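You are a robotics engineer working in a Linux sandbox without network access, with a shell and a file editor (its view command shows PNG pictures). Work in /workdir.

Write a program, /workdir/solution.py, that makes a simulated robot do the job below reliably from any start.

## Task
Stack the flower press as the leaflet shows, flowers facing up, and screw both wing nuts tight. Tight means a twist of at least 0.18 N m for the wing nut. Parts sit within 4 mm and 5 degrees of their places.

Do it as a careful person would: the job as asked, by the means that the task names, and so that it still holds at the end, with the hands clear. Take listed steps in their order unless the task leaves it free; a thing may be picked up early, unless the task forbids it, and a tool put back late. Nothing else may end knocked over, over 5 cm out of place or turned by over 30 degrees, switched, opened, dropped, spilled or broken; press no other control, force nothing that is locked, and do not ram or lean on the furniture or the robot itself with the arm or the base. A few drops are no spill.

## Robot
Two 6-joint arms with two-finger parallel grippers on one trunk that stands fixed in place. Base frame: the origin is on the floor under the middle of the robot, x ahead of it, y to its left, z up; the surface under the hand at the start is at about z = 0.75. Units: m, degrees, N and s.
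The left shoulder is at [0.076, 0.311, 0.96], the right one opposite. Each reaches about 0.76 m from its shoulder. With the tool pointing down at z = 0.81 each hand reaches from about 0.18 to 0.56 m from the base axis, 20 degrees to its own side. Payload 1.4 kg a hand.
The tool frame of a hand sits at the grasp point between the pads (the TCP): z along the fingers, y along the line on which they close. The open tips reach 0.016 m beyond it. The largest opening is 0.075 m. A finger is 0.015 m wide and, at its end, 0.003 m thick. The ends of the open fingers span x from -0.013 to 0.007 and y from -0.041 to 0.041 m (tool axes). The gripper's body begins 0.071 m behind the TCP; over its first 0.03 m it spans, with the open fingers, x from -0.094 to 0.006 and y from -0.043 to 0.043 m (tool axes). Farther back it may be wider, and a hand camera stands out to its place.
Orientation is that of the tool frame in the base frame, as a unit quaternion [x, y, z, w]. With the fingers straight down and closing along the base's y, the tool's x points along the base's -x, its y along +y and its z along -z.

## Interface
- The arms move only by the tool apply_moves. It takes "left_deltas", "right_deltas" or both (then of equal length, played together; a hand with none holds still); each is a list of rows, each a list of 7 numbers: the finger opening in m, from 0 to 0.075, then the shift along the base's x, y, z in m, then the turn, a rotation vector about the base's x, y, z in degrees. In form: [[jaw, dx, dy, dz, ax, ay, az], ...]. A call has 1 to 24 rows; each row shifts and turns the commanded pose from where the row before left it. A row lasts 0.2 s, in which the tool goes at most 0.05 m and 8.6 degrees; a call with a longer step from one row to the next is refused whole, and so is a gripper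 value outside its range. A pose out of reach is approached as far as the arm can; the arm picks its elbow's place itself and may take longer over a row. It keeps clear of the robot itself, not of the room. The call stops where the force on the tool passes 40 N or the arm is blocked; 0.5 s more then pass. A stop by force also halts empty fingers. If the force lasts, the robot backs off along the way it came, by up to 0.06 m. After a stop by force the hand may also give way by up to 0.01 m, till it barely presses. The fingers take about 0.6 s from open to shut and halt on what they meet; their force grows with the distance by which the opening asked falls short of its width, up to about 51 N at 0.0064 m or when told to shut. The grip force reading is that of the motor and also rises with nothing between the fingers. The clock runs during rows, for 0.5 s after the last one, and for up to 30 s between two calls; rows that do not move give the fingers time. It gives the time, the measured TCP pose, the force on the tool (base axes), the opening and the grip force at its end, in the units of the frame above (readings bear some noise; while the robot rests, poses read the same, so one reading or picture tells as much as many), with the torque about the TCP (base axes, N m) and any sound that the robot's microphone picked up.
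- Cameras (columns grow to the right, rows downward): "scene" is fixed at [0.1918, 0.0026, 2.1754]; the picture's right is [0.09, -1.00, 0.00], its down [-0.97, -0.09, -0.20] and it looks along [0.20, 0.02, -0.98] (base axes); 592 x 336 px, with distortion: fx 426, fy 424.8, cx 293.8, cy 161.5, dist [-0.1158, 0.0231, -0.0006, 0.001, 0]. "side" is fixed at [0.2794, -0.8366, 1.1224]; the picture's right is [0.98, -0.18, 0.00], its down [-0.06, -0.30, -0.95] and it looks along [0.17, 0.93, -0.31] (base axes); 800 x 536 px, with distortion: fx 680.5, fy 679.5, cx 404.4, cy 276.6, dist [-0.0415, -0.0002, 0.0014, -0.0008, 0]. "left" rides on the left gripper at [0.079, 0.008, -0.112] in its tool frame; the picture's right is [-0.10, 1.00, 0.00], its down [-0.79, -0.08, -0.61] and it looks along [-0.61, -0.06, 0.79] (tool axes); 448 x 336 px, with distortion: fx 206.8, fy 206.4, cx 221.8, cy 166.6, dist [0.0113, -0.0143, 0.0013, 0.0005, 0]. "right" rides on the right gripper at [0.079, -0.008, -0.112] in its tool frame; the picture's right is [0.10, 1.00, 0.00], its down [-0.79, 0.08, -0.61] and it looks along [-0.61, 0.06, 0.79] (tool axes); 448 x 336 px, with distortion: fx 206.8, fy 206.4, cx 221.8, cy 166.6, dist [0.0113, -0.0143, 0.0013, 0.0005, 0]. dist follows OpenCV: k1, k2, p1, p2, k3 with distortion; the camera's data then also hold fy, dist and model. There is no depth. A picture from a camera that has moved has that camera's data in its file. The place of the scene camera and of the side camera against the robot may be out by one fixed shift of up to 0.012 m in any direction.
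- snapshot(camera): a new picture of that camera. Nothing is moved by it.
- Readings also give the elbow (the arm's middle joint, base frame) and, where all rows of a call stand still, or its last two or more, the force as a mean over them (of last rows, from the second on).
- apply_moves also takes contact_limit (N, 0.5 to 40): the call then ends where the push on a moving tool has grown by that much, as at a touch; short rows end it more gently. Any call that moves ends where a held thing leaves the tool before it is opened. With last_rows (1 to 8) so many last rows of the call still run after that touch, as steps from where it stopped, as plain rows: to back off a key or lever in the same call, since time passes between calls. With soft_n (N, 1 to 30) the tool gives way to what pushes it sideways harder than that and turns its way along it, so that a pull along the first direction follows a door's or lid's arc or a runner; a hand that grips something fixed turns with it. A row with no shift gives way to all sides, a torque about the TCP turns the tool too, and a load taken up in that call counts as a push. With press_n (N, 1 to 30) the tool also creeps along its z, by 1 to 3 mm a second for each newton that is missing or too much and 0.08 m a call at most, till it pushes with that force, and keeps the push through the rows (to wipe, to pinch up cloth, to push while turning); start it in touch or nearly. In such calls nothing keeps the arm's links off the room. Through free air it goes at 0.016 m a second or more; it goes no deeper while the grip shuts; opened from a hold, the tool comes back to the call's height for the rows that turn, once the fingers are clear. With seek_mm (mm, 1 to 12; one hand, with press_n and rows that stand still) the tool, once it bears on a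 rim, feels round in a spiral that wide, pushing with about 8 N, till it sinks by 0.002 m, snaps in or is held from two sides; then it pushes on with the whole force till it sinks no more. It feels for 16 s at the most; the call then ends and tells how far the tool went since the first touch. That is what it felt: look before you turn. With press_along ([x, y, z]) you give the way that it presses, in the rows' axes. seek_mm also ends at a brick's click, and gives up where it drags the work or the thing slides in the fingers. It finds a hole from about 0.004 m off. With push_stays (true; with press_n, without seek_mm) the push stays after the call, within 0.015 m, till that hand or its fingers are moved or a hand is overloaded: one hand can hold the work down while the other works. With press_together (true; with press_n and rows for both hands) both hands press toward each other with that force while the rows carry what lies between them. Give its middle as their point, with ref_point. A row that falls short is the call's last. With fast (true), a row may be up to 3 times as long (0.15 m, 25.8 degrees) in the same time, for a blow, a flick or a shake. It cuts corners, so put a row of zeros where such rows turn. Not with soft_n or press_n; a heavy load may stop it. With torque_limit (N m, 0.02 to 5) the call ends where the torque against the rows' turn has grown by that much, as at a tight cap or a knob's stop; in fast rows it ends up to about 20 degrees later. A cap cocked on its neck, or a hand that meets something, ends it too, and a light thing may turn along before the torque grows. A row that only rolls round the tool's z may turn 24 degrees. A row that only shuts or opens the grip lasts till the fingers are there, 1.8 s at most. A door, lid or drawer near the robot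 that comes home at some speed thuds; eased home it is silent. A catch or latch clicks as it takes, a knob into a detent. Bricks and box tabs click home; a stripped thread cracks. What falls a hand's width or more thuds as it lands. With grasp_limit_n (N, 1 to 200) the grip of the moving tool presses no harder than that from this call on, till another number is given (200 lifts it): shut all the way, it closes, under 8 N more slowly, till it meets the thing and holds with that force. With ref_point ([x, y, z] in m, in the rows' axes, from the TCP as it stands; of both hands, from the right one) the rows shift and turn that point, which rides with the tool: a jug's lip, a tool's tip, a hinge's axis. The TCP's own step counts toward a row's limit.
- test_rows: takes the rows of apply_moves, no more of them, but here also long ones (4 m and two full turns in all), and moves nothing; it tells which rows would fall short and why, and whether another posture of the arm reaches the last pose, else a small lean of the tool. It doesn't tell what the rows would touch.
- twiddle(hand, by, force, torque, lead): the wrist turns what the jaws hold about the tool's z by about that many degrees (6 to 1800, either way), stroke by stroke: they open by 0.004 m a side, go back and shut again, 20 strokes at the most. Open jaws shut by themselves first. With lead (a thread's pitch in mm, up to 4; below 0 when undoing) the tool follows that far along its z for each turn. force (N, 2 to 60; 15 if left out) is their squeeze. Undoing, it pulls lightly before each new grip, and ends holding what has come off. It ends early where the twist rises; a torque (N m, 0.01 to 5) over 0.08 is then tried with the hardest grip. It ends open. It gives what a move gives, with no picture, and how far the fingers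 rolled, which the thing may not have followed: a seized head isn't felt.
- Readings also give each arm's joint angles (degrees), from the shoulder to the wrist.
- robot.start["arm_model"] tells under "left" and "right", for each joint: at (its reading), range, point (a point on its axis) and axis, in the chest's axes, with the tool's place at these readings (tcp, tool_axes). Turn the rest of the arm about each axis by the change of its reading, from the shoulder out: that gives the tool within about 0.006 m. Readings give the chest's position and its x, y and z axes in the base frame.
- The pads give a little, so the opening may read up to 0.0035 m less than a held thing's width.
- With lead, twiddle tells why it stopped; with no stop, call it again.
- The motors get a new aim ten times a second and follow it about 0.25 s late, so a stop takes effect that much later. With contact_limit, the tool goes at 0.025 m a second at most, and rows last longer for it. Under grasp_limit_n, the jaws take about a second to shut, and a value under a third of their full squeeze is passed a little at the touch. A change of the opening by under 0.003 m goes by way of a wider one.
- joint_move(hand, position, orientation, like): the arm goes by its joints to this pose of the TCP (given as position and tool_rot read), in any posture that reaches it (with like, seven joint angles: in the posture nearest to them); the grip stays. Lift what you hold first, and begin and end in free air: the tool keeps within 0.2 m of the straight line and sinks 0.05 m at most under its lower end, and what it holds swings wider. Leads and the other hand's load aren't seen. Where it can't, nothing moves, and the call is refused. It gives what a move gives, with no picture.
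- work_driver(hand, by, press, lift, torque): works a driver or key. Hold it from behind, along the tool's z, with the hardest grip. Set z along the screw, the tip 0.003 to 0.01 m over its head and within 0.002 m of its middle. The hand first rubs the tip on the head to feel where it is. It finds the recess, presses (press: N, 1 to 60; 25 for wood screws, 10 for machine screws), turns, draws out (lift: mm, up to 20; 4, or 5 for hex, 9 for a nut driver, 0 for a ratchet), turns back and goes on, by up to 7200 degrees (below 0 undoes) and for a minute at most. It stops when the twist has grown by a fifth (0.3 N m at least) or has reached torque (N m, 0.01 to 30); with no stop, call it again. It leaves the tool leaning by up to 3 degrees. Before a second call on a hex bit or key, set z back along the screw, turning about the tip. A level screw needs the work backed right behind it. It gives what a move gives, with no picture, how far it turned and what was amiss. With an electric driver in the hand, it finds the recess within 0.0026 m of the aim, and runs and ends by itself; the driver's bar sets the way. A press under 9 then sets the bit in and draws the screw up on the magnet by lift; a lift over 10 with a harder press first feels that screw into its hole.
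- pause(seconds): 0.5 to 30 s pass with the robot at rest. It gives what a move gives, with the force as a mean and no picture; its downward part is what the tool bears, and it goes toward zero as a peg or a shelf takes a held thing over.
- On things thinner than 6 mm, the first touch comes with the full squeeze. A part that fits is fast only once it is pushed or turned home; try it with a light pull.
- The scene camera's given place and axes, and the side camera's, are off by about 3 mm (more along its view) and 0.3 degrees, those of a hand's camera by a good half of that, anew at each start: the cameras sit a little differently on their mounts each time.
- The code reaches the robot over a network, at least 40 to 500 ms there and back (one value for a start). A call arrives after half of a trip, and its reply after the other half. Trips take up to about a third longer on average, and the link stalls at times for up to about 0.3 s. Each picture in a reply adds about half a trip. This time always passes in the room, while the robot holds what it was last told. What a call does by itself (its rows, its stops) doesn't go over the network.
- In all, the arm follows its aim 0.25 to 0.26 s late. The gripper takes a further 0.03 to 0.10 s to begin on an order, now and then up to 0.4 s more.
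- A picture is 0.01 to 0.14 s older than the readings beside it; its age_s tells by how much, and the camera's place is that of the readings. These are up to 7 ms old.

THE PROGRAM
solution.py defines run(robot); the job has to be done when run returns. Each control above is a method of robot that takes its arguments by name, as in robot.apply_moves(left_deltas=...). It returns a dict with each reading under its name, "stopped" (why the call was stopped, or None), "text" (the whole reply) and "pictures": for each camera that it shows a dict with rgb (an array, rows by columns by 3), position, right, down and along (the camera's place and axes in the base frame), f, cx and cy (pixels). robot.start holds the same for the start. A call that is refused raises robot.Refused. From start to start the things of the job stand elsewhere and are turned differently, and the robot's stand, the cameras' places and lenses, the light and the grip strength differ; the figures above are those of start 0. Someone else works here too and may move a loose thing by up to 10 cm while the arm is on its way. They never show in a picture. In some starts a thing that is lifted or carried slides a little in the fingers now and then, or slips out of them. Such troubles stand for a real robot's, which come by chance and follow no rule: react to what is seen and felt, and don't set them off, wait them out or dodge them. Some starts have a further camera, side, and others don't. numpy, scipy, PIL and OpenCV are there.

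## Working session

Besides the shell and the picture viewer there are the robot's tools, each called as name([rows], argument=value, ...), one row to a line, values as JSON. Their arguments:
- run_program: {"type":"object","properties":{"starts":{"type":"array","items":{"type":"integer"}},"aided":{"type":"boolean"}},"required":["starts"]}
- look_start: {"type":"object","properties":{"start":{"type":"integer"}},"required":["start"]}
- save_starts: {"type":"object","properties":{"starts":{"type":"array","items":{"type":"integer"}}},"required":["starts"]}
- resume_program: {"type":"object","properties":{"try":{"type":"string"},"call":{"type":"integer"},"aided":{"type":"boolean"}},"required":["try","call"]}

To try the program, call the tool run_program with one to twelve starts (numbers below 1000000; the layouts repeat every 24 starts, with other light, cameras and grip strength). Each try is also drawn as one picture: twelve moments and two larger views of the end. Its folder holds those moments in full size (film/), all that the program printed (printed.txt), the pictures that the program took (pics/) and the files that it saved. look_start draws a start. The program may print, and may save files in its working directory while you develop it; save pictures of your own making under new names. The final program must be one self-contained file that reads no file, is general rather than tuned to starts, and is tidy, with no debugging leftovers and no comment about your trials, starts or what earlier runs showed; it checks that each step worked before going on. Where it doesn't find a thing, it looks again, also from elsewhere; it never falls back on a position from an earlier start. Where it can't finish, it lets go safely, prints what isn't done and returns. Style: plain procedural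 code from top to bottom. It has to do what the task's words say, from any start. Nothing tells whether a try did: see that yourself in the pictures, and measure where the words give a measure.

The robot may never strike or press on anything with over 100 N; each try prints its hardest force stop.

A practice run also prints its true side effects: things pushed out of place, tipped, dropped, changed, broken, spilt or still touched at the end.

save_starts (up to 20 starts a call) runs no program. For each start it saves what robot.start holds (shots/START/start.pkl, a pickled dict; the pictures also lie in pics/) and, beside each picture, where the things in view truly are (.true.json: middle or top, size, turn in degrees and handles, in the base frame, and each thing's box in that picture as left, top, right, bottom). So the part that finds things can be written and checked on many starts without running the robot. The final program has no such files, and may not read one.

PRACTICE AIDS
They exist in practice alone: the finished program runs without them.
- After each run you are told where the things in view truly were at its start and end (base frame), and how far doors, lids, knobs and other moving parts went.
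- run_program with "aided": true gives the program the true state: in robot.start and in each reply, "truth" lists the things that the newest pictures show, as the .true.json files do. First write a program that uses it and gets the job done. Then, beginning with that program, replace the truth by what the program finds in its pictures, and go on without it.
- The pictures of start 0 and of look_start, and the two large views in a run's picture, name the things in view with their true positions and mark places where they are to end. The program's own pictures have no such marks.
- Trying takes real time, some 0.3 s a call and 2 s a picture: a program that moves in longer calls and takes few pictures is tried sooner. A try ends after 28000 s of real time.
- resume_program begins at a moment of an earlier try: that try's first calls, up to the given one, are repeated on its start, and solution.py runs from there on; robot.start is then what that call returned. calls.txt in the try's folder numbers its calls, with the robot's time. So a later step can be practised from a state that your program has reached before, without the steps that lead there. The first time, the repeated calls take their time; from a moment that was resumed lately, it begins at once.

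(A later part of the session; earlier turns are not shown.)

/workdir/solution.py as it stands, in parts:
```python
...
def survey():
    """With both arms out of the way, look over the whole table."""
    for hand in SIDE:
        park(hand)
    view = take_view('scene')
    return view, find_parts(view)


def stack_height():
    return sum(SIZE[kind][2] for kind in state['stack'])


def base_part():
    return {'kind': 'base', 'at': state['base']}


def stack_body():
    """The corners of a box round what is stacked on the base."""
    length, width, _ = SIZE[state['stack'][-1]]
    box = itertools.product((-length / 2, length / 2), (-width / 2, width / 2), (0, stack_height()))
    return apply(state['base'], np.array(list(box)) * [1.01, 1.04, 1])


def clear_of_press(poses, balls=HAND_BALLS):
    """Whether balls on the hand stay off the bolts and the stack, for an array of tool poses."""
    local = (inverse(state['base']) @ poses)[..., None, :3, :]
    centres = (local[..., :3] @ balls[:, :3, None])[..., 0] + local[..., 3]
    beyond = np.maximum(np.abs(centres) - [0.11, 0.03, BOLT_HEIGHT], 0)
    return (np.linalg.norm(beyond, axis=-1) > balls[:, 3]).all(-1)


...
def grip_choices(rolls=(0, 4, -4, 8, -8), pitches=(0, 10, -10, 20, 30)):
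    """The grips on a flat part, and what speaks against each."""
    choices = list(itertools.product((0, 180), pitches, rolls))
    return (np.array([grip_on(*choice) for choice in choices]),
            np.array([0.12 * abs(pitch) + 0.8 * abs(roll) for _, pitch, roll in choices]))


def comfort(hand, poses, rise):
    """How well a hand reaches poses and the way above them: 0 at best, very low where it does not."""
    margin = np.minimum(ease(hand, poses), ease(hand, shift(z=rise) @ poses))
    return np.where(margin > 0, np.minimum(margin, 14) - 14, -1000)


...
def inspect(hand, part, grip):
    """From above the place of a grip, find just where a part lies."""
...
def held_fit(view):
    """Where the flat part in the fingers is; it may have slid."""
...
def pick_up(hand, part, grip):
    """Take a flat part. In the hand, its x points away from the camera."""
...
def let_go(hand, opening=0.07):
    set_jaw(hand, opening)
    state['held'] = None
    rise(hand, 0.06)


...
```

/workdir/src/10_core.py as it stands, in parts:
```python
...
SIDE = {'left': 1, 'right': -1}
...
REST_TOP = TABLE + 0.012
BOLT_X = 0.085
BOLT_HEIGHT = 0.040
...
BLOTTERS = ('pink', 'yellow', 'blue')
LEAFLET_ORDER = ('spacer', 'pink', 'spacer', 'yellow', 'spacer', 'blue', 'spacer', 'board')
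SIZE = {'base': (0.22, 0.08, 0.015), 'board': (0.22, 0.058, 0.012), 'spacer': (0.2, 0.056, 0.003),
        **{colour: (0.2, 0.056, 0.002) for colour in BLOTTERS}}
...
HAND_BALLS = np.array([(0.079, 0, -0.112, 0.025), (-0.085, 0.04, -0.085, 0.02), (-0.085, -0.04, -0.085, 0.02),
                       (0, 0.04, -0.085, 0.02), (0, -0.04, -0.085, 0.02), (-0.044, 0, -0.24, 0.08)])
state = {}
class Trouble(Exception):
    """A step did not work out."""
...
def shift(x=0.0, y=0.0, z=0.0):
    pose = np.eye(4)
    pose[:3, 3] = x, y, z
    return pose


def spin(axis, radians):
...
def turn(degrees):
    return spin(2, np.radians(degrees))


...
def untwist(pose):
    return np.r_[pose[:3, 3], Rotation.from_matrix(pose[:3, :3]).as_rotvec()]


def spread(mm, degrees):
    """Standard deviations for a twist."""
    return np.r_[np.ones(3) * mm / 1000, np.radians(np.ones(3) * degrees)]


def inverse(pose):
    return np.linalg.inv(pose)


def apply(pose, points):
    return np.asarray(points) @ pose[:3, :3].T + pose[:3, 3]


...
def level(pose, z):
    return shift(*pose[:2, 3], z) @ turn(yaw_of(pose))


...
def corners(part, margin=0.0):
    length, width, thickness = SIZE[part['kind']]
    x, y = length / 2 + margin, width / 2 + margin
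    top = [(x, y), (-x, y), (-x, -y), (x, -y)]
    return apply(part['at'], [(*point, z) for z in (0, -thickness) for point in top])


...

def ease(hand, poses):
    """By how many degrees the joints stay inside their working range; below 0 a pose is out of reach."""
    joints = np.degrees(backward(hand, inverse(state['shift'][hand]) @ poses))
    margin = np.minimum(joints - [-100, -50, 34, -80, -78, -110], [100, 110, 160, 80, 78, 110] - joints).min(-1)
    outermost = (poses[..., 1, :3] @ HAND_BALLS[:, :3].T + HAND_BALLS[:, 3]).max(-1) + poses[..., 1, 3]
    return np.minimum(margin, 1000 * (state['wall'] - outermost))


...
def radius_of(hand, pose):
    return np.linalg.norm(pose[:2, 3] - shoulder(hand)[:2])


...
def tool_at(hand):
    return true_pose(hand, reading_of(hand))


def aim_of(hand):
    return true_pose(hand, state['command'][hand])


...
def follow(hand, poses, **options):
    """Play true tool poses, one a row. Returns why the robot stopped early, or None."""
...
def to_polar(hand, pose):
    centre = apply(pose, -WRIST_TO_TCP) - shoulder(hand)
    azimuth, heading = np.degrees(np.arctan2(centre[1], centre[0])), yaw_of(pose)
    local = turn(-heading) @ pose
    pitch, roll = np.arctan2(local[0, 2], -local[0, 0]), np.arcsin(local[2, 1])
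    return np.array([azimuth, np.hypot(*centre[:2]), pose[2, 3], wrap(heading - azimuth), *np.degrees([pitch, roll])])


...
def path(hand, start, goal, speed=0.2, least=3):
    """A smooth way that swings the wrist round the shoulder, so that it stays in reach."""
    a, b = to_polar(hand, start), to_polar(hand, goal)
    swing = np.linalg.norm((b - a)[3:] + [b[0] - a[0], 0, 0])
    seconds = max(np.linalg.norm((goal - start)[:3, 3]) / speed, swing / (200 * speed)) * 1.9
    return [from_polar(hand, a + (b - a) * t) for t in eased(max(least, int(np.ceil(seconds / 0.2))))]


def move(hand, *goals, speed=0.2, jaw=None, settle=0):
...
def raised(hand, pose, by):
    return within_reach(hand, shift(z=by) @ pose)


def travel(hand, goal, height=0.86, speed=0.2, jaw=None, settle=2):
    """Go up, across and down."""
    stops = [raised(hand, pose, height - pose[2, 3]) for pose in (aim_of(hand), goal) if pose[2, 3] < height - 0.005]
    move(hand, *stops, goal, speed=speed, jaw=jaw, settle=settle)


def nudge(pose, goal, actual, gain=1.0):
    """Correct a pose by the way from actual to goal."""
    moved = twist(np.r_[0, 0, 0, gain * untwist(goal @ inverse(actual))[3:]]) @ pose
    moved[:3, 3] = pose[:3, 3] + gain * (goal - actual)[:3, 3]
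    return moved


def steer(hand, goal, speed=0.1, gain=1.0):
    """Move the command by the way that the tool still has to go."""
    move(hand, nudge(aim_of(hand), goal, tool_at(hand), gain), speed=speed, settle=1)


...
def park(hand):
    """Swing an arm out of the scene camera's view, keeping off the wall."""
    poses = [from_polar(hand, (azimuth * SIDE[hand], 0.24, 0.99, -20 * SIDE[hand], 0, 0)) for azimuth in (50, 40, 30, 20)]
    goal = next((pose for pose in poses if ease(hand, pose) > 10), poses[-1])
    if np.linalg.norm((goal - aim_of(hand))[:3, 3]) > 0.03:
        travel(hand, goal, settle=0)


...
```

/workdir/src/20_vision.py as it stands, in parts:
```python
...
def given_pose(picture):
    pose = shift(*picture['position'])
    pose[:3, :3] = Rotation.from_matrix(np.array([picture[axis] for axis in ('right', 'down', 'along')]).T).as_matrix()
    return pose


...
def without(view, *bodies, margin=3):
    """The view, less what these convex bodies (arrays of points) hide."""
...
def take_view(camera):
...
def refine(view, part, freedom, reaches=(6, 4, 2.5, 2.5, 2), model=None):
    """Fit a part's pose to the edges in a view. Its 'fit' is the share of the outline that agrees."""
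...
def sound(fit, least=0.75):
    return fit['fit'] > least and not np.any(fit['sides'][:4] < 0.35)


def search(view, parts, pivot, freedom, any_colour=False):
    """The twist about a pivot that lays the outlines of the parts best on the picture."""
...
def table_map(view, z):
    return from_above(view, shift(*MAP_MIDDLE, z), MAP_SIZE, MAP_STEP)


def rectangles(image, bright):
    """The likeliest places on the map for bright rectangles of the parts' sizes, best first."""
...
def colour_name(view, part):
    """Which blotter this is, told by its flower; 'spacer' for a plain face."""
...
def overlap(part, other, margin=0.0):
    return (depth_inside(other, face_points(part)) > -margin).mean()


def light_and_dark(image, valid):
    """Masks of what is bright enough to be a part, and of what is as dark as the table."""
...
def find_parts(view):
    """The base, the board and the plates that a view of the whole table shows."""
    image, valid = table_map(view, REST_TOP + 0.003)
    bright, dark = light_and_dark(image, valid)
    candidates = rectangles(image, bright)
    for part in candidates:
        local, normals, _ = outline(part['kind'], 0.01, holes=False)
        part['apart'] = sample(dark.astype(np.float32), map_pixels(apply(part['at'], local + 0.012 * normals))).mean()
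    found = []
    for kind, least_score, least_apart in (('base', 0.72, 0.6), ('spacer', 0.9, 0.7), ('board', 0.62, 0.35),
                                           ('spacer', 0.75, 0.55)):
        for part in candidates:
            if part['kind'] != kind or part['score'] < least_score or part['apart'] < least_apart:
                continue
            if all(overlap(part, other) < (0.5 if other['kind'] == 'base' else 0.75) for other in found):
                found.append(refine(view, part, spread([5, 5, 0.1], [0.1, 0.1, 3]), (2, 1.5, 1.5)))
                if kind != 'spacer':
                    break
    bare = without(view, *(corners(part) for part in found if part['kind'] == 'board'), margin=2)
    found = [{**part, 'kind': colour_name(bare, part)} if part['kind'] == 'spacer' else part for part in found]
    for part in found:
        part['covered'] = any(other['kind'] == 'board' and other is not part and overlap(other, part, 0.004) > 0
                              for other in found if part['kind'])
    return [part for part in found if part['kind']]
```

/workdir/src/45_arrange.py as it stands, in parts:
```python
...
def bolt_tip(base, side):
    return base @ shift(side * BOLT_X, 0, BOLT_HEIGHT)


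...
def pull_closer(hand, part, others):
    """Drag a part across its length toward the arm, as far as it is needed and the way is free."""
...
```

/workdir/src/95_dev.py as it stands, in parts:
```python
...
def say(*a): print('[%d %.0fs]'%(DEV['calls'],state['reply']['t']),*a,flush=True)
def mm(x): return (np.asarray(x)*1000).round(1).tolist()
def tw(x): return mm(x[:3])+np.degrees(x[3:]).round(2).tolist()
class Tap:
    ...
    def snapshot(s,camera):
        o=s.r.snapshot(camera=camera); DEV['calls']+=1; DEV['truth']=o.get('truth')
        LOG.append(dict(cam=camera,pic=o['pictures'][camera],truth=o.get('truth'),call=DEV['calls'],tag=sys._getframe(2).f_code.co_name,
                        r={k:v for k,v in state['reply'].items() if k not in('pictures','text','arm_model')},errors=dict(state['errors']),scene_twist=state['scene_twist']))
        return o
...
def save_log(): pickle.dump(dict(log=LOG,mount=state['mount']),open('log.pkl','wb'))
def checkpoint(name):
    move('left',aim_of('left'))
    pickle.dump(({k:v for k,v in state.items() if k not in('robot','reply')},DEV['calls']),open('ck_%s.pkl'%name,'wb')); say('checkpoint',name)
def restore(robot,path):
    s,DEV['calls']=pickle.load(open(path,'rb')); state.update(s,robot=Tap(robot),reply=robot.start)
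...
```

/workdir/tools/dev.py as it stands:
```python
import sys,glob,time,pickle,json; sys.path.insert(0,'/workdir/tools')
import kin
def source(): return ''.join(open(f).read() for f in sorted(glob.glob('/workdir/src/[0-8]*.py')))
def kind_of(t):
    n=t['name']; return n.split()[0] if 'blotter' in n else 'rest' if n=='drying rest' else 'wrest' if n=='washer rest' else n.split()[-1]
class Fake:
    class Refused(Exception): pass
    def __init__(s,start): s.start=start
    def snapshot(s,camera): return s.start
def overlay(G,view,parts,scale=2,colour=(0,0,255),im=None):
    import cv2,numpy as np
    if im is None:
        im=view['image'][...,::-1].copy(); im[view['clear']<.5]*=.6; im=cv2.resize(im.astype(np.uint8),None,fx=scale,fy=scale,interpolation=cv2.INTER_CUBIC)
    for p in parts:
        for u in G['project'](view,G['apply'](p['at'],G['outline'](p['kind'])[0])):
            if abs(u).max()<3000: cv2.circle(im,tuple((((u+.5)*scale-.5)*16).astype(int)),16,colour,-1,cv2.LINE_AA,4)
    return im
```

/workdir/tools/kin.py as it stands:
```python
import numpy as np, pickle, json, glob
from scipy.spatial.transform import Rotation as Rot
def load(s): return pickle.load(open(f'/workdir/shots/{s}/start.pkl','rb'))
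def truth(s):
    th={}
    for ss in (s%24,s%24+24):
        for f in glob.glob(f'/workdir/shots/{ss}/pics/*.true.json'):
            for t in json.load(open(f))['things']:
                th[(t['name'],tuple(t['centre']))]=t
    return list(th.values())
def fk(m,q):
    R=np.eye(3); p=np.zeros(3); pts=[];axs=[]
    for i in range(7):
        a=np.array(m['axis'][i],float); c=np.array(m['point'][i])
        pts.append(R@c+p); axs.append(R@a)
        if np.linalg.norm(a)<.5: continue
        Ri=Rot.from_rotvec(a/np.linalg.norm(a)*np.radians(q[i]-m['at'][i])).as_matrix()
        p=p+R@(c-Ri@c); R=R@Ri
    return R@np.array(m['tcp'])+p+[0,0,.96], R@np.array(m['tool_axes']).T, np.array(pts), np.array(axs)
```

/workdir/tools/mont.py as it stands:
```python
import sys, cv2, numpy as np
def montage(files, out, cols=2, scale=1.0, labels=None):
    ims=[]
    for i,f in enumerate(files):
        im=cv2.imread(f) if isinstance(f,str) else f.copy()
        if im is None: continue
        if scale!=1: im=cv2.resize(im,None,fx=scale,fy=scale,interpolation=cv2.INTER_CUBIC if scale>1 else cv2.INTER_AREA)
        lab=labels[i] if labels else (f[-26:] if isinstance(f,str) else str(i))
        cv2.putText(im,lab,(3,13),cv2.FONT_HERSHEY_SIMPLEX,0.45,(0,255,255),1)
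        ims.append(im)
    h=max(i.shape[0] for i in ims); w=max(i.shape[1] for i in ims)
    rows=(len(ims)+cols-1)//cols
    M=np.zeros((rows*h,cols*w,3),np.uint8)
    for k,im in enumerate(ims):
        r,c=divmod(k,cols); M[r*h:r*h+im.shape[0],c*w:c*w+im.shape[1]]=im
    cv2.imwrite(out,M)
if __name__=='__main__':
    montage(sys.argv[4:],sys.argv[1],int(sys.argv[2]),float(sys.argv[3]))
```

run_program(starts=[0,2,10,13], aided=true)

```text
start 0: the program ran to its end; ended at 240 s after 98 calls; force stops 0; side effects: none; picture: runs/013_start0/film.png
truly, at the start (base frame, m): press base middle [0.591, -0.039, 0.778], turned -177.0 degrees; corrugated spacer middle [0.397, 0.338, 0.763], turned -104.0 degrees; pink flower blotter middle [0.49, -0.226, 0.778], turned -106.0 degrees; corrugated spacer middle [0.481, 0.317, 0.763], turned -104.0 degrees; yellow flower blotter middle [0.657, -0.275, 0.763], turned -105.0 degrees; corrugated spacer middle [0.566, 0.296, 0.763], turned -104.0 degrees; blue flower blotter middle [0.406, -0.203, 0.778], turned -105.0 degrees; corrugated spacer middle [0.65, 0.274, 0.763], turned -104.0 degrees; press board middle [0.508, -0.157, 0.766], turned -10.0 degrees; washer middle [0.384, 0.085, 0.764], turned -101.0 degrees; washer middle [0.374, 0.034, 0.764], turned -101.0 degrees; wing nut middle [0.46, 0.082, 0.758], turned 106.0 degrees; wing nut middle [0.392, -0.039, 0.758], turned -59.0 degrees; washer rest middle [0.379, 0.06, 0.756], turned -101.0 degrees; drying rest middle [0.531, -0.24, 0.756], turned -105.0 degrees; drying rest middle [0.524, 0.306, 0.756], turned -104.0 degrees
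truly, at the end (base frame, m): press base middle [0.524, 0.009, 0.778], turned -93.0 degrees; corrugated spacer middle [0.397, 0.338, 0.763], turned -104.0 degrees; pink flower blotter middle [0.489, -0.228, 0.763], turned -106.0 degrees; corrugated spacer middle [0.481, 0.317, 0.763], turned -104.0 degrees; yellow flower blotter middle [0.657, -0.275, 0.763], turned -105.0 degrees; corrugated spacer middle [0.566, 0.296, 0.763], turned -104.0 degrees; blue flower blotter middle [0.407, -0.203, 0.763], turned -105.0 degrees; corrugated spacer middle [0.65, 0.274, 0.763], turned -104.0 degrees; press board middle [0.557, -0.448, 0.756], turned -6.0 degrees; washer middle [0.384, 0.085, 0.764], turned -101.0 degrees; washer middle [0.374, 0.034, 0.764], turned -101.0 degrees; wing nut middle [0.46, 0.082, 0.758], turned 106.0 degrees; wing nut middle [0.392, -0.039, 0.758], turned -59.0 degrees; drying rest middle [0.524, 0.306, 0.756], turned -104.0 degrees; drying rest middle [0.531, -0.24, 0.756], turned -105.0 degrees; washer rest middle [0.379, 0.06, 0.756], turned -101.0 degrees
[4 5s] [('base', 0), ('yellow', 0), ('spacer', 0), ('spacer', 0), ('spacer', 0), ('spacer', 0), ('blue', 1), ('board', 0), ('pink', 1)]
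[52 142s] checkpoint cal
[52 142s] goal [438.0, -128.0] 168.0 21.424280584570177 cpu 0.9967284869999986
[54 148s] look right board ('0.79', [3.8, 2.7, 9.1, 7.26, -1.84, 0.62], [-0.8, -0.7, 2.1, np.float64(0.1)])
[56 152s] look right board ('0.91', [-0.3, -3.0, -1.3, 7.54, 0.4, -0.16], [-0.1, 2.1, 0.3, np.float64(0.2)])
[71 179s] [('base', 0), ('pink', 0), ('yellow', 0), ('blue', 0), ('spacer', 0), ('spacer', 0), ('spacer', 0), ('spacer', 0), ('board', 0)]
[71 179s] goal [528.0, 8.0] 84.0 52.60005438076893
[74 189s] look right base ('1.00', [0.1, 0.5, -1.2, -0.06, -0.14, 0.17], [1.6, 2.0, -1.2, np.float64(0.3)])
[95 231s] look right base ('0.99', [0.6, 5.8, -0.1, 0.37, -0.26, 3.04], [-0.2, 2.4, -0.1, np.float64(-0.1)])
[95 231s] base [523.8, 11.4] 86.92421611991038
[97 236s] [('base', 0), ('pink', 0), ('spacer', 0), ('yellow', 0), ('blue', 0), ('spacer', 0), ('spacer', 0), ('spacer', 0), ('board', 0)]
[98 240s] checkpoint arr

start 2: the program ran to its end; ended at 255 s after 91 calls; force stops 0; side effects: none; picture: runs/013_start2/film.png
truly, at the start (base frame, m): press base middle [0.54, 0.025, 0.778], turned -106.0 degrees; corrugated spacer middle [0.404, 0.355, 0.763], turned -110.0 degrees; pink flower blotter middle [0.504, -0.271, 0.763], turned -87.0 degrees; corrugated spacer middle [0.486, 0.325, 0.763], turned -110.0 degrees; yellow flower blotter middle [0.678, -0.263, 0.763], turned -87.0 degrees; corrugated spacer middle [0.567, 0.295, 0.763], turned -110.0 degrees; blue flower blotter middle [0.417, -0.275, 0.763], turned -87.0 degrees; corrugated spacer middle [0.649, 0.265, 0.763], turned -110.0 degrees; press board middle [0.541, -0.233, 0.77], turned -133.0 degrees; washer middle [0.399, 0.064, 0.764], turned -104.0 degrees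; washer middle [0.386, 0.014, 0.764], turned -104.0 degrees; wing nut middle [0.361, -0.105, 0.758], turned -82.0 degrees; wing nut middle [0.647, 0.122, 0.758], turned -128.0 degrees; washer rest middle [0.393, 0.039, 0.756], turned -104.0 degrees; drying rest middle [0.526, 0.31, 0.756], turned -110.0 degrees; drying rest middle [0.548, -0.269, 0.756], turned -87.0 degrees
truly, at the end (base frame, m): press base middle [0.466, 0.018, 0.778], turned -96.0 degrees; corrugated spacer middle [0.404, 0.355, 0.763], turned -110.0 degrees; pink flower blotter middle [0.504, -0.271, 0.763], turned -87.0 degrees; corrugated spacer middle [0.486, 0.325, 0.763], turned -110.0 degrees; yellow flower blotter middle [0.678, -0.263, 0.763], turned -87.0 degrees; corrugated spacer middle [0.567, 0.295, 0.763], turned -110.0 degrees; blue flower blotter middle [0.417, -0.275, 0.763], turned -87.0 degrees; corrugated spacer middle [0.649, 0.265, 0.763], turned -110.0 degrees; press board middle [0.475, -0.447, 0.756], turned -180.0 degrees; washer middle [0.399, 0.064, 0.764], turned -104.0 degrees; washer middle [0.386, 0.014, 0.764], turned -104.0 degrees; wing nut middle [0.361, -0.105, 0.758], turned -82.0 degrees; wing nut middle [0.647, 0.122, 0.758], turned -128.0 degrees; drying rest middle [0.526, 0.31, 0.756], turned -110.0 degrees; drying rest middle [0.548, -0.269, 0.756], turned -87.0 degrees; washer rest middle [0.393, 0.039, 0.756], turned -104.0 degrees
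[4 7s] [('base', 0), ('yellow', 0), ('spacer', 0), ('blue', 1), ('spacer', 0), ('spacer', 0), ('spacer', 0), ('board', 0)]
[52 162s] checkpoint cal
[52 162s] goal [468.0, 16.0] 84.0 10.61148046669321 cpu 1.1737473020000024
[54 169s] look right board ('0.99', [2.7, 2.3, 9.5, 0.54, 1.21, 0.01], [0.2, 0.0, -1.5, np.float64(0.2)])
[56 175s] look right board ('0.98', [-2.4, -2.1, 0.2, 0.36, 0.06, -0.24], [0.1, -3.2, -1.3, np.float64(-0.0)])
[71 206s] [('base', 0), ('blue', 0), ('yellow', 0), ('spacer', 0), ('pink', 0), ('spacer', 0), ('spacer', 0), ('spacer', 0), ('board', 0)]
[71 206s] goal [468.0, 16.0] 84.0 10.61148046669321
[74 217s] look right base ('1.00', [1.6, 0.2, -0.3, 0.26, -0.15, 0.18], [1.2, 1.3, -0.3, np.float64(-0.4)])
[88 246s] look right base ('0.98', [1.3, 1.3, 0.1, 0.17, -0.12, -0.28], [1.0, 1.5, 0.1, np.float64(-0.1)])
[88 246s] base [467.0, 19.5] 83.91282346244336
[90 252s] [('base', 0), ('blue', 0), ('spacer', 0), ('yellow', 0), ('pink', 0), ('spacer', 0), ('spacer', 0), ('spacer', 0), ('board', 0)]
[91 255s] checkpoint arr

start 10: the program crashed; ended at 175 s after 61 calls; force stops 0; side effects: none; picture: runs/013_start10/film.png
truly, at the start (base frame, m): press base middle [0.6, 0.167, 0.778], turned -95.0 degrees; corrugated spacer middle [0.376, 0.398, 0.763], turned -87.0 degrees; pink flower blotter middle [0.461, -0.094, 0.763], turned -88.0 degrees; corrugated spacer middle [0.462, 0.403, 0.763], turned -87.0 degrees; yellow flower blotter middle [0.635, -0.087, 0.763], turned -88.0 degrees; corrugated spacer middle [0.549, 0.408, 0.763], turned -87.0 degrees; blue flower blotter middle [0.374, -0.097, 0.763], turned -88.0 degrees; corrugated spacer middle [0.636, 0.413, 0.763], turned -87.0 degrees; press board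 middle [0.44, -0.132, 0.77], turned 94.0 degrees; washer middle [0.38, 0.257, 0.764], turned -116.0 degrees; washer middle [0.357, 0.21, 0.764], turned -116.0 degrees; wing nut middle [0.417, 0.052, 0.758], turned 34.0 degrees; wing nut middle [0.476, 0.09, 0.758], turned 167.0 degrees; washer rest middle [0.369, 0.233, 0.756], turned -116.0 degrees; drying rest middle [0.506, 0.405, 0.756], turned -87.0 degrees; drying rest middle [0.505, -0.092, 0.756], turned -88.0 degrees
truly, at the end (base frame, m): press base middle [0.6, 0.167, 0.778], turned -95.0 degrees; corrugated spacer middle [0.376, 0.398, 0.763], turned -87.0 degrees; pink flower blotter middle [0.461, -0.094, 0.763], turned -88.0 degrees; corrugated spacer middle [0.462, 0.403, 0.763], turned -87.0 degrees; yellow flower blotter middle [0.635, -0.087, 0.763], turned -88.0 degrees; corrugated spacer middle [0.549, 0.408, 0.763], turned -87.0 degrees; blue flower blotter middle [0.374, -0.097, 0.763], turned -88.0 degrees; corrugated spacer middle [0.636, 0.413, 0.763], turned -87.0 degrees; press board middle [0.44, -0.132, 0.77], turned 94.0 degrees; washer middle [0.38, 0.257, 0.764], turned -116.0 degrees; washer middle [0.357, 0.21, 0.764], turned -116.0 degrees; wing nut middle [0.417, 0.052, 0.758], turned 34.0 degrees; wing nut middle [0.476, 0.09, 0.758], turned 167.0 degrees; drying rest middle [0.505, -0.092, 0.756], turned -88.0 degrees; washer rest middle [0.369, 0.233, 0.756], turned -116.0 degrees; drying rest middle [0.506, 0.405, 0.756], turned -87.0 degrees
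[4 4s] [('base', 0), ('yellow', 0), ('spacer', 0), ('spacer', 0), ('spacer', 0), ('blue', 0)]
[50 149s] checkpoint cal
[50 149s] goal [426.0, 176.0] 48.00000000000001 14.27419090136157 cpu 0.848893634999996
[52 156s] look right board ('0.85', [17.3, -13.9, -16.8, -3.81, 1.26, -0.86], [209.3, 56.0, -27.8, np.float64(-2.6)])
[54 163s] look right board ('0.91', [2.9, 10.5, 10.5, 3.31, 0.29, 0.84], [198.1, 58.9, -18.1, np.float64(-1.8)])
Traceback (most recent call last):
  File "solution.py", line 1169, in run
    clear_board(board,bare&~footprint({'kind':'base','at':goal},.02))
    ~~~~~~~~~~~^^^^^^^^^^^^^^^^^^^^^^^^^^^^^^^^^^^^^^^^^^^^^^^^^^^^^^
  File "solution.py", line 1116, in clear_board
    pick_up(hand, inspect(hand, board, grips[grip]), grips[grip])
    ~~~~~~~^^^^^^^^^^^^^^^^^^^^^^^^^^^^^^^^^^^^^^^^^^^^^^^^^^^^^^
  File "solution.py", line 956, in pick_up
    close_on(hand, part['at'] @ grip, 0.07, (0.05, 0.061))
    ~~~~~~~~^^^^^^^^^^^^^^^^^^^^^^^^^^^^^^^^^^^^^^^^^^^^^^
  File "solution.py", line 928, in close_on
    raise Trouble('the fingers landed on something')
<run_path>.Trouble: the fingers landed on something

start 13: the program ran to its end; ended at 248 s after 98 calls; force stops 0; side effects: none; picture: runs/013_start13/film.png
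truly, at the start (base frame, m): press base middle [0.634, -0.024, 0.778], turned -79.0 degrees; corrugated spacer middle [0.441, 0.224, 0.763], turned -81.0 degrees; pink flower blotter middle [0.614, -0.33, 0.763], turned -111.0 degrees; corrugated spacer middle [0.527, 0.237, 0.763], turned -81.0 degrees; yellow flower blotter middle [0.777, -0.392, 0.763], turned -111.0 degrees; corrugated spacer middle [0.613, 0.25, 0.763], turned -81.0 degrees; blue flower blotter middle [0.533, -0.299, 0.77], turned -111.0 degrees; corrugated spacer middle [0.699, 0.263, 0.763], turned -81.0 degrees; press board middle [0.532, -0.368, 0.769], turned 56.0 degrees; washer middle [0.444, 0.031, 0.764], turned -117.0 degrees; washer middle [0.421, -0.016, 0.764], turned -117.0 degrees; wing nut middle [0.516, -0.087, 0.758], turned -30.0 degrees; wing nut middle [0.498, -0.147, 0.758], turned 64.0 degrees; washer rest middle [0.433, 0.007, 0.756], turned -117.0 degrees; drying rest middle [0.57, 0.243, 0.756], turned -81.0 degrees
truly, at the end (base frame, m): press base middle [0.425, -0.172, 0.778], turned -84.0 degrees; corrugated spacer middle [0.441, 0.224, 0.763], turned -81.0 degrees; pink flower blotter middle [0.614, -0.33, 0.763], turned -111.0 degrees; corrugated spacer middle [0.527, 0.237, 0.763], turned -81.0 degrees; yellow flower blotter middle [0.777, -0.392, 0.763], turned -111.0 degrees; corrugated spacer middle [0.613, 0.25, 0.763], turned -81.0 degrees; blue flower blotter middle [0.533, -0.299, 0.763], turned -111.0 degrees; corrugated spacer middle [0.699, 0.263, 0.763], turned -81.0 degrees; press board middle [0.542, -0.533, 0.756], turned 18.0 degrees; washer middle [0.444, 0.031, 0.764], turned -117.0 degrees; washer middle [0.421, -0.016, 0.764], turned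 -117.0 degrees; wing nut middle [0.516, -0.087, 0.758], turned -30.0 degrees; wing nut middle [0.498, -0.147, 0.758], turned 64.0 degrees; drying rest middle [0.57, 0.243, 0.756], turned -81.0 degrees
[4 5s] [('base', 0), ('spacer', 0), ('yellow', 0), ('spacer', 0), ('spacer', 0), ('spacer', 0), ('board', 0), ('pink', 1)]
[50 144s] checkpoint cal
[50 144s] goal [420.0, -168.0] 96.00000000000001 12.661325008543907 cpu 0.6484859900000046
[52 149s] look right board ('1.00', [1.5, 6.7, 10.6, 2.49, -5.47, 2.61], [-4.6, -0.5, 0.6, np.float64(-0.1)])
[54 156s] look right board ('0.98', [-2.8, -1.7, 0.1, -0.36, -0.56, -0.04], [-4.7, -3.8, 0.3, np.float64(-0.1)])
[70 187s] [('base', 0), ('blue', 0), ('pink', 0), ('yellow', 0), ('spacer', 0), ('spacer', 0), ('spacer', 0), ('spacer', 0), ('board', 0)]
[70 187s] goal [420.0, -168.0] 96.00000000000001 12.661325008543907
[73 197s] look left base ('0.98', [-1.2, 0.5, -0.1, 0.51, 0.43, 0.0], [-1.6, -1.4, -0.1, np.float64(-0.7)])
[94 238s] look left base ('0.98', [-1.0, -0.3, 1.4, 0.05, 0.68, -0.12], [-2.4, -0.8, 1.4, np.float64(-0.2)])
[94 238s] base [422.6, -172.8] 95.81539023820612
[97 245s] [('base', 0), ('blue', 0), ('pink', 0), ('spacer', 0), ('yellow', 0), ('spacer', 0), ('spacer', 0), ('spacer', 0), ('board', 0)]
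[98 248s] checkpoint arr
```

```bash
cd /workdir; cat >> tools/dev.py <<'E'
class Rep:
    """replay log entries"""
    def __init__(s,G,run):
        s.G=G; d=pickle.load(open(f'/workdir/runs/{run}/log.pkl','rb')); s.L=d['log']; s.start=kin.load(0); G['begin'](s); G['state']['mount']=d['mount']
    def view(s,i):
        G=s.G; st=G['state']; e=s.e=s.L[i]; st['reply']=e['r']; st['errors']=e['errors']; st['scene_twist']=e['scene_twist']; st.update(e.get('extra',{}))
        st['shift']={h:G['arm_shift'](h,st['errors'][h]) for h in st['errors']}
        return G['take_view'](e['cam'])
    def call(s,c): return s.view([i for i,e in enumerate(s.L) if e['call']==c][0])
    def snapshot(s,camera): return {'pictures':{camera:s.e['pic']}}
E
python3 - <<'E'
import sys; sys.path.insert(0,'/workdir/tools')
from dev import *; exec(source())
from mont import montage
R=Rep(globals(),'013_start10'); ims=[]
for i,e in enumerate(R.L):
    if e['cam']!='scene': continue
    v=R.view(i); P=find_parts(v); print(e['call'],[(p['kind'],p['at'][:2,3].round(2).tolist(),round(float(p['score']),2),round(float(p['apart']),2),round(p['fit'],2)) for p in P if p['kind'] in('base','board')])
    image, valid = table_map(v, REST_TOP + 0.003); b,d=light_and_dark(image,valid)
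    print([(p['kind'],p['at'][:2,3].round(2).tolist(),round(float(p['score']),2)) for p in rectangles(image,b) if p['kind']!='spacer'][:10])
    ims.append(overlay(globals(),v,[p for p in P if p['kind'] in('base','board')],1.5))
montage(ims[1:],'/workdir/view/a.png',2,1)
E
```

```text
3 [('base', [0.6, 0.18], 1.0, 1.0, np.float64(1.0)), ('board', [0.44, -0.12], 0.81, 0.36, np.float64(0.97))]
[('base', [0.6, 0.18], 1.0), ('board', [0.44, -0.12], 0.81), ('base', [0.45, -0.12], 0.78), ('board', [0.6, 0.17], 0.7), ('base', [0.44, -0.1], 0.69), ('board', [0.44, -0.09], 0.64), ('board', [0.59, 0.18], 0.64), ('board', [0.63, -0.07], 0.62), ('board', [0.58, 0.18], 0.6), ('board', [0.46, -0.09], 0.59)]
4 [('base', [0.6, 0.18], 1.0, 1.0, np.float64(1.0))]
[('base', [0.6, 0.17], 1.0), ('board', [0.44, -0.12], 0.8), ('base', [0.45, -0.12], 0.78), ('board', [0.6, 0.18], 0.69), ('base', [0.44, -0.09], 0.69), ('board', [0.44, -0.1], 0.66), ('base', [0.59, 0.16], 0.6), ('board', [0.63, -0.07], 0.6), ('board', [0.58, 0.18], 0.6), ('board', [0.46, -0.1], 0.59)]
49 [('base', [0.6, 0.17], 1.0, 1.0, np.float64(1.0)), ('board', [0.64, -0.09], 0.62, 0.97, np.float64(0.81))]
[('base', [0.6, 0.17], 1.0), ('base', [0.6, 0.17], 1.0), ('board', [0.44, -0.13], 0.8), ('base', [0.45, -0.13], 0.77), ('base', [0.45, -0.1], 0.69), ('board', [0.61, 0.17], 0.69), ('board', [0.44, -0.1], 0.65), ('board', [0.6, 0.17], 0.63), ('board', [0.63, -0.09], 0.62), ('board', [0.37, -0.09], 0.62)]
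```

View /workdir/view/a.png

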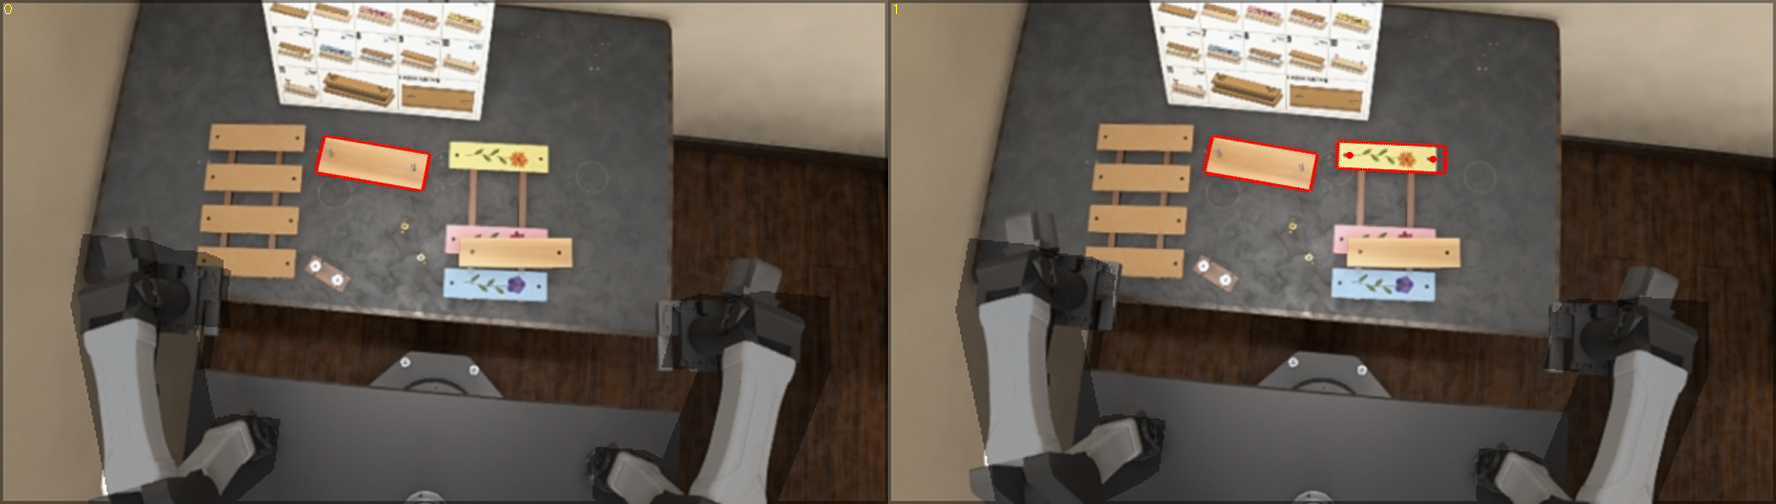

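```bash
cd /workdir; python3 - <<'E'
p='src/20_vision.py'; s=open(p).read()
a=s.index("    found = []\n    for kind, least_score"); b=s.index("    bare = without(view, *(corners(part) for part in found")
s=s[:a]+'''    found = []
    for kind, least_score, least_apart in (('base', 0.72, 0.6), ('spacer', 0.85, 0.7), ('board', 0.62, 0.2),
                                           ('spacer', 0.75, 0.55)):
        for part in candidates:
            if part['kind'] != kind or part['score'] < least_score or part['apart'] < least_apart:
                continue
            if any(overlap(part, other) > (0.5 if other['kind'] == 'base' else 0.75) for other in found):
                continue
            fit = refine(view, part, spread([5, 5, 0.1], [0.1, 0.1, 3]), (2, 1.5, 1.5))
            if kind == 'board' and (colour_name(view, fit) in BLOTTERS or np.any(fit['sides'][:2] < 0.2)):
                continue
            found.append(fit)
            if kind != 'spacer':
                break
'''+s[b:]
open(p,'w').write(s)
p='src/10_core.py'; s=open(p).read()
s=s.replace('''def ease(hand''','''def wall_gap(poses):
    return state['wall'] - (poses[..., 1, :3] @ HAND_BALLS[:, :3].T + HAND_BALLS[:, 3]).max(-1) - poses[..., 1, 3]


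def ease(hand''')
s=s.replace('''    outermost = (poses[..., 1, :3] @ HAND_BALLS[:, :3].T + HAND_BALLS[:, 3]).max(-1) + poses[..., 1, 3]
    return np.minimum(margin, 1000 * (state['wall'] - outermost))''','''    return np.minimum(margin, 1000 * wall_gap(poses))''')
s=s.replace("if ease(hand, pose) > 10)","if wall_gap(pose) > 0.015)")
open(p,'w').write(s)
E
cat > src/50_stack.py <<'E'
# ---------------------------------------------------------------- stacking

def stack_bodies():
    return [stack_body()] if state['stack'] else []


def see_base(view, *hidden):
    """The base's pose in a close view, apart from what hides it."""
    view = without(view, *hidden, *stack_bodies(), margin=2)
    freedom = spread([4, 4, 1.5], [0.4, 0.4, 1.5])
    fit = refine(view, base_part(), freedom)
    if not sound(fit):
        correction = search(view, [base_part()], state['base'], spread([10, 10, 1], [0.3, 0.3, 4]))
        fit = refine(view, {'kind': 'base', 'at': correction @ state['base']}, freedom)
    if not sound(fit, 0.6):
        raise Trouble('the base is not where it was seen')
    state['base'] = level(fit['at'], state['base'][2, 3])
    return fit['at']


def over_bolts(hand):
    """From one picture: the base's pose, the held part's, and how far each hole is from its bolt's tip."""
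    view = take_view(hand)
    part = held_fit(view)
    base = see_base(view, corners(part, 0.001))
    holes = apply(inverse(base) @ part['at'], [(x, 0, -SIZE[part['kind']][2]) for x in (-BOLT_X, BOLT_X)])
    return base, part['at'], holes - [(x, 0, BOLT_HEIGHT) for x in (-BOLT_X, BOLT_X)]


def hole_pose(kind, offset, tilt=0.0, yaw=0.0):
    """A part's pose on the base with its near hole at an offset from the bolt's tip and its far end raised."""
    return (shift(-BOLT_X, 0, BOLT_HEIGHT) @ shift(*offset) @ turn(yaw) @ spin(1, -np.radians(tilt))
            @ shift(BOLT_X, 0, SIZE[kind][2]))


def search_offsets(step):
    """No offset at first, then rings that widen."""
    rings = [(step * ring * np.cos(angle), step * ring * np.sin(angle))
             for ring in (1, 2) for angle in np.arange(4 * ring) * np.pi / 2 / ring]
    return np.array([(0, 0)] * 3 + rings)


def lay_on_bolts(hand):
    """Thread the held part on the near bolt, then on the far one, and let it down."""
    kind = state['held']['kind']

    def tool_for(base, *offset, **angles):
        return base @ hole_pose(kind, offset, **angles) @ inverse(state['held']['at'])

    base = state['base']
    travel(hand, tool_for(base, 0.02, 0, 0.035, tilt=3), height=0.85, speed=0.15)
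    for height in (0.018, 0.01, 0.005):
        base, _, gaps = over_bolts(hand)
        steer(hand, tool_for(base, 0, 0, height, tilt=3))
    base, _, gaps = over_bolts(hand)
    above = aim_of(hand)
    above[2, 3] += 0.005 - gaps[0, 2]
    for attempt, offset in enumerate(search_offsets(0.0013)):
        above = nudge(above, tool_for(base, *offset, gaps[0, 2], tilt=3), tool_at(hand), 0.8)
        move(hand, *[shift(z=0.006) @ above] * (attempt > 0), above, shift(z=-0.014) @ above, speed=0.04, settle=1)
        base, _, gaps = over_bolts(hand)
        if gaps[0, 2] < -0.004:
            break
    else:
        raise Trouble(f'the {kind} does not go on the near bolt')

    for sweep in (0, 1.2, 2, 2, 3, 4):
        steer(hand, tool_for(base, 0, 0, -0.008, tilt=-1), speed=0.04)
        if sweep:
            pivot, aim = bolt_tip(base, -1), aim_of(hand)
            follow(hand, [pivot @ turn(sweep * np.sin(t)) @ inverse(pivot) @ aim for t in np.linspace(0, 2 * np.pi, 17)])
        base, _, gaps = over_bolts(hand)
        if gaps[:, 2].max() < -0.004:
            break
    else:
        raise Trouble(f'the {kind} does not go on the far bolt')

    lowest = stack_height() - BOLT_HEIGHT + max(0.0095 - SIZE[kind][2], 0.001)
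    for height in ((lowest + gaps[0, 2]) / 2, lowest):
        steer(hand, tool_for(base, 0, 0, height), speed=0.05)
        base, _, gaps = over_bolts(hand)
    if gaps[:, 2].max() > lowest + 0.009:
        raise Trouble(f'the {kind} sticks on the bolts')
    let_go(hand)
    check_top(hand, kind)


def check_top(hand, kind):
    """Make sure that a part lies flat and square on the stack, and count it in."""
    seat = shift(z=stack_height() + SIZE[kind][2])
    view = take_view(hand)
    fit = refine(view, {'kind': kind, 'at': state['base'] @ seat}, spread([3, 3, 3], [1, 2, 1.5]))
    error = untwist(inverse(see_base(view, corners(fit, 0.002)) @ seat) @ fit['at'])
    if not sound(fit, 0.6) or np.abs(error[:3]).max() > 0.004 or np.abs(error[3:]).max() > np.radians(3):
        raise Trouble(f'the {kind} does not lie flat on the stack')
    state['stack'].append(kind)


def plan_transfer(hand, part):
    """The best grip for taking a part to the bolts: its score, the grip, and the base turned to match."""
    grips, strains = grip_choices()
    ends = np.array([turn(0 if grip[0, 0] < 0 else 180) for grip in grips])
    first = comfort(hand, part['at'] @ grips, 0.015) - strains - 1000 * ~clear_of_press(part['at'] @ grips)
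    options = []
    for base in (state['base'], state['base'] @ turn(180)):
        scores = first + 1.5 * comfort(hand, base @ shift(z=stack_height() + 0.01) @ ends @ grips, 0.05)
        options.append((scores.max(), grips[scores.argmax()], base))
    return max(options, key=lambda option: option[0])


def stack_part(kind):
    """Find the nearest part of a kind, pull it into reach if need be, and put it on the bolts."""
    for _ in range(4):
        _, parts = survey()
        loose = [part for part in parts if part['kind'] != 'base' and overlap(part, base_part()) < 0.5]
        choices = [(hand, part) for hand in SIDE for part in loose if part['kind'] == kind]
        if not choices:
            raise Trouble(f'no {kind} is to be seen')
        hand, part = min(choices, key=lambda choice: radius_of(choice[0], choice[1]['at']))
        score, grip, base = plan_transfer(hand, part)
        if score > -9 or radius_of(hand, part['at']) < 0.47 or not pull_closer(
                hand, part, [other for other in parts if other is not part]):
            break
    if score < -100:
        raise Trouble(f'the {kind} is out of reach')
    state['base'] = base
    pick_up(hand, inspect(hand, part, grip), grip)
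    lay_on_bolts(hand)
E
sed -i 's/    hidden = \[stack_body()\] if state\[.stack.\] else \[\]\n//' src/45_arrange.py
cat > probes/hooks.py <<'E'
def show_parts(parts): say([(p['kind'],int(p['covered'])) for p in parts])
_la=look_at
def look_at(hand,part,freedom,hidden=()):
    f=_la(hand,part,freedom,hidden); say('look',hand,part['kind'],f and ('%.2f'%f['fit'],tw(untwist(inverse(part['at'])@f['at'])))); return f
_ob=over_bolts
def over_bolts(hand):
    b,p,g=_ob(hand); say('gaps',mm(g),'lag',mm((tool_at(hand)-aim_of(hand))[:3,3])); return b,p,g
_pt=plan_transfer
def plan_transfer(hand,part):
    o=_pt(hand,part); say('plan',hand,part['kind'],'r %.3f score %.1f'%(radius_of(hand,part['at']),o[0]),to_polar(hand,part['at']@o[1])[3:].round()); return o
_dr=drag
def drag(hand,part,way): say('drag',part['kind'],mm(way)); _dr(hand,part,way)
E
cat > probes/stk.py <<'E'
def run(robot):
    import glob
    for f in glob.glob('/workdir/runs/013_start*/ck_arr.pkl'):
        s,_=pickle.load(open(f,'rb'))
        if np.abs(given_pose(robot.start['pictures']['scene'])-np.eye(4)).max()<0: pass
        if np.linalg.norm(s['command']['right'][:3,3]-robot.start['right_position'])<9 and str(START) in f.split('/')[3][9:]==str(START): restore(robot,f)
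    try:
        for kind in LEAFLET_ORDER: stack_part(kind); checkpoint('s%d'%len(state['stack']))
    finally: save_log()
E
cat > probes/stk.py <<'E'
def run(robot):
    restore(robot,CK)
    try:
        for kind in LEAFLET_ORDER[len(state['stack']):STOP]: stack_part(kind); checkpoint('s%d'%len(state['stack']))
    finally: save_log()
E
cat > tools/build.sh <<'E'
#!/bin/bash
# build.sh probe [python line]: dev build with hooks; build.sh final: plain
cd /workdir
if [ "$1" = final ]; then cat src/[0-8]*.py > solution.py; else cat src/[0-8]*.py src/95_dev.py probes/hooks.py $1 > solution.py; echo "$2" >> solution.py; fi
python3 -m py_compile solution.py; wc -l solution.py
E
sed -i "s/scene_twist=state\['scene_twist'\]))/scene_twist=state['scene_twist'],extra=__import__('copy').deepcopy({k:state.get(k) for k in('base','held','stack','wall','near_edge','nuts')})))/" src/95_dev.py
tools/build.sh probes/stk.py "CK='/workdir/runs/013_start2/ck_arr.pkl'; STOP=3"
```

```text
1305 solution.py
```

resume_program(try="013_start2", call=91, aided=true)

```text
start 2: the program crashed; ended at 500 s after 123 calls; force stops 0; side effects: pr card1 is still touched; picture: runs/014_start2/film.png
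truly, at the start (base frame, m): press base middle [0.54, 0.025, 0.778], turned -106.0 degrees; corrugated spacer middle [0.404, 0.355, 0.763], turned -110.0 degrees; pink flower blotter middle [0.504, -0.271, 0.763], turned -87.0 degrees; corrugated spacer middle [0.486, 0.325, 0.763], turned -110.0 degrees; yellow flower blotter middle [0.678, -0.263, 0.763], turned -87.0 degrees; corrugated spacer middle [0.567, 0.295, 0.763], turned -110.0 degrees; blue flower blotter middle [0.417, -0.275, 0.763], turned -87.0 degrees; corrugated spacer middle [0.649, 0.265, 0.763], turned -110.0 degrees; press board middle [0.541, -0.233, 0.77], turned -133.0 degrees; washer middle [0.399, 0.064, 0.764], turned -104.0 degrees; washer middle [0.386, 0.014, 0.764], turned -104.0 degrees; wing nut middle [0.361, -0.105, 0.758], turned -82.0 degrees; wing nut middle [0.647, 0.122, 0.758], turned -128.0 degrees; washer rest middle [0.393, 0.039, 0.756], turned -104.0 degrees; drying rest middle [0.526, 0.31, 0.756], turned -110.0 degrees; drying rest middle [0.548, -0.269, 0.756], turned -87.0 degrees
truly, at the end (base frame, m): press base middle [0.468, 0.017, 0.778], turned -95.0 degrees; corrugated spacer middle [0.469, 0.016, 0.766], turned 85.0 degrees; pink flower blotter middle [0.468, 0.018, 0.769], turned -95.0 degrees; corrugated spacer middle [0.471, 0.017, 0.791], turned 86.0 degrees; yellow flower blotter middle [0.678, -0.263, 0.763], turned -87.0 degrees; corrugated spacer middle [0.567, 0.295, 0.763], turned -110.0 degrees; blue flower blotter middle [0.417, -0.275, 0.763], turned -87.0 degrees; corrugated spacer middle [0.649, 0.265, 0.763], turned -110.0 degrees; press board middle [0.475, -0.447, 0.756], turned -180.0 degrees; washer middle [0.399, 0.064, 0.764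], turned -104.0 degrees; washer middle [0.386, 0.014, 0.764], turned -104.0 degrees; wing nut middle [0.361, -0.105, 0.758], turned -82.0 degrees; wing nut middle [0.647, 0.122, 0.758], turned -128.0 degrees; washer rest middle [0.393, 0.039, 0.756], turned -104.0 degrees; drying rest middle [0.526, 0.31, 0.756], turned -110.0 degrees; drying rest middle [0.548, -0.269, 0.756], turned -87.0 degrees
] lag [0.9, -0.5, 2.3]
[163 402s] gaps [[4.3, 5.6, 11.1], [4.2, 4.9, 17.0]] lag [-2.6, 1.1, -3.6]
[165 404s] gaps [[1.1, -0.8, 10.8], [0.7, -1.9, 22.8]] lag [-2.4, 1.0, -3.3]
[167 407s] gaps [[1.4, -1.1, 8.9], [0.8, -2.3, 22.1]] lag [-2.2, 1.0, 0.9]
[169 410s] gaps [[1.1, -3.7, 3.5], [0.9, -3.6, 12.0]] lag [1.0, 1.4, 12.7]
[171 414s] gaps [[-0.7, -0.6, -7.8], [-0.8, 0.5, -3.2]] lag [0.8, -0.3, 2.8]
[173 417s] gaps [[-0.3, 0.1, -8.8], [-0.3, 0.6, -6.8]] lag [0.3, -1.5, 1.1]
[175 420s] gaps [[0.1, 1.0, -20.2], [-0.0, 0.9, -27.3]] lag [-0.2, -2.4, 2.0]
[177 422s] gaps [[0.5, 1.0, -28.5], [0.4, 0.8, -32.3]] lag [-1.0, -3.5, 3.2]
[181 429s] checkpoint s2
[184 437s] plan left spacer r 0.428 score -1.2 [75. 10.  0.]
[186 444s] look left spacer ('1.00', [-1.1, -0.3, 0.0, 0.17, -0.11, -0.07])
[197 472s] gaps [[18.3, -0.6, 36.8], [18.1, 1.3, 45.2]] lag [-0.4, 2.5, 0.4]
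[199 474s] gaps [[4.1, -0.5, 18.6], [3.9, -2.6, 27.2]] lag [-1.1, 0.7, 0.8]
[201 477s] gaps [[1.8, 1.9, 10.9], [1.6, 0.8, 20.4]] lag [-0.2, 0.3, 2.4]
[203 480s] gaps [[0.5, 1.0, 5.5], [0.3, 0.1, 14.9]] lag [-0.2, 0.4, 2.8]
[205 483s] gaps [[0.1, 1.7, -5.3], [-0.3, 1.5, 5.9]] lag [0.3, 0.0, 6.2]
[207 486s] gaps [[-0.2, 1.6, -4.7], [-0.5, 2.3, 5.2]] lag [0.3, -0.6, 9.5]
[210 494s] gaps [[-0.9, 1.0, -13.0], [-1.1, 2.0, -5.5]] lag [0.6, -0.1, 6.4]
[212 496s] gaps [[-2.0, 1.5, -13.5], [-2.1, 2.3, -6.7]] lag [1.5, 0.8, 12.3]
Traceback (most recent call last):
  File "solution.py", line 1303, in run
    for kind in LEAFLET_ORDER[len(state['stack']):STOP]: stack_part(kind); checkpoint('s%d'%len(state['stack']))
                                                         ~~~~~~~~~~^^^^^^
  File "solution.py", line 1252, in stack_part
    lay_on_bolts(hand)
    ~~~~~~~~~~~~^^^^^^
  File "solution.py", line 1205, in lay_on_bolts
    base, _, gaps = over_bolts(hand)
                    ~~~~~~~~~~^^^^^^
  File "solution.py", line 1294, in over_bolts
    b,p,g=_ob(hand); say('gaps',mm(g),'lag',mm((tool_at(hand)-aim_of(hand))[:3,3])); return b,p,g
          ~~~^^^^^^
  File "solution.py", line 1148, in over_bolts
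    part = held_fit(view)
  File "solution.py", line 955, in held_fit
    raise Trouble(f"the {held['kind']} is not seen in the fingers")
<run_path>.Trouble: the spacer is not seen in the fingers
```

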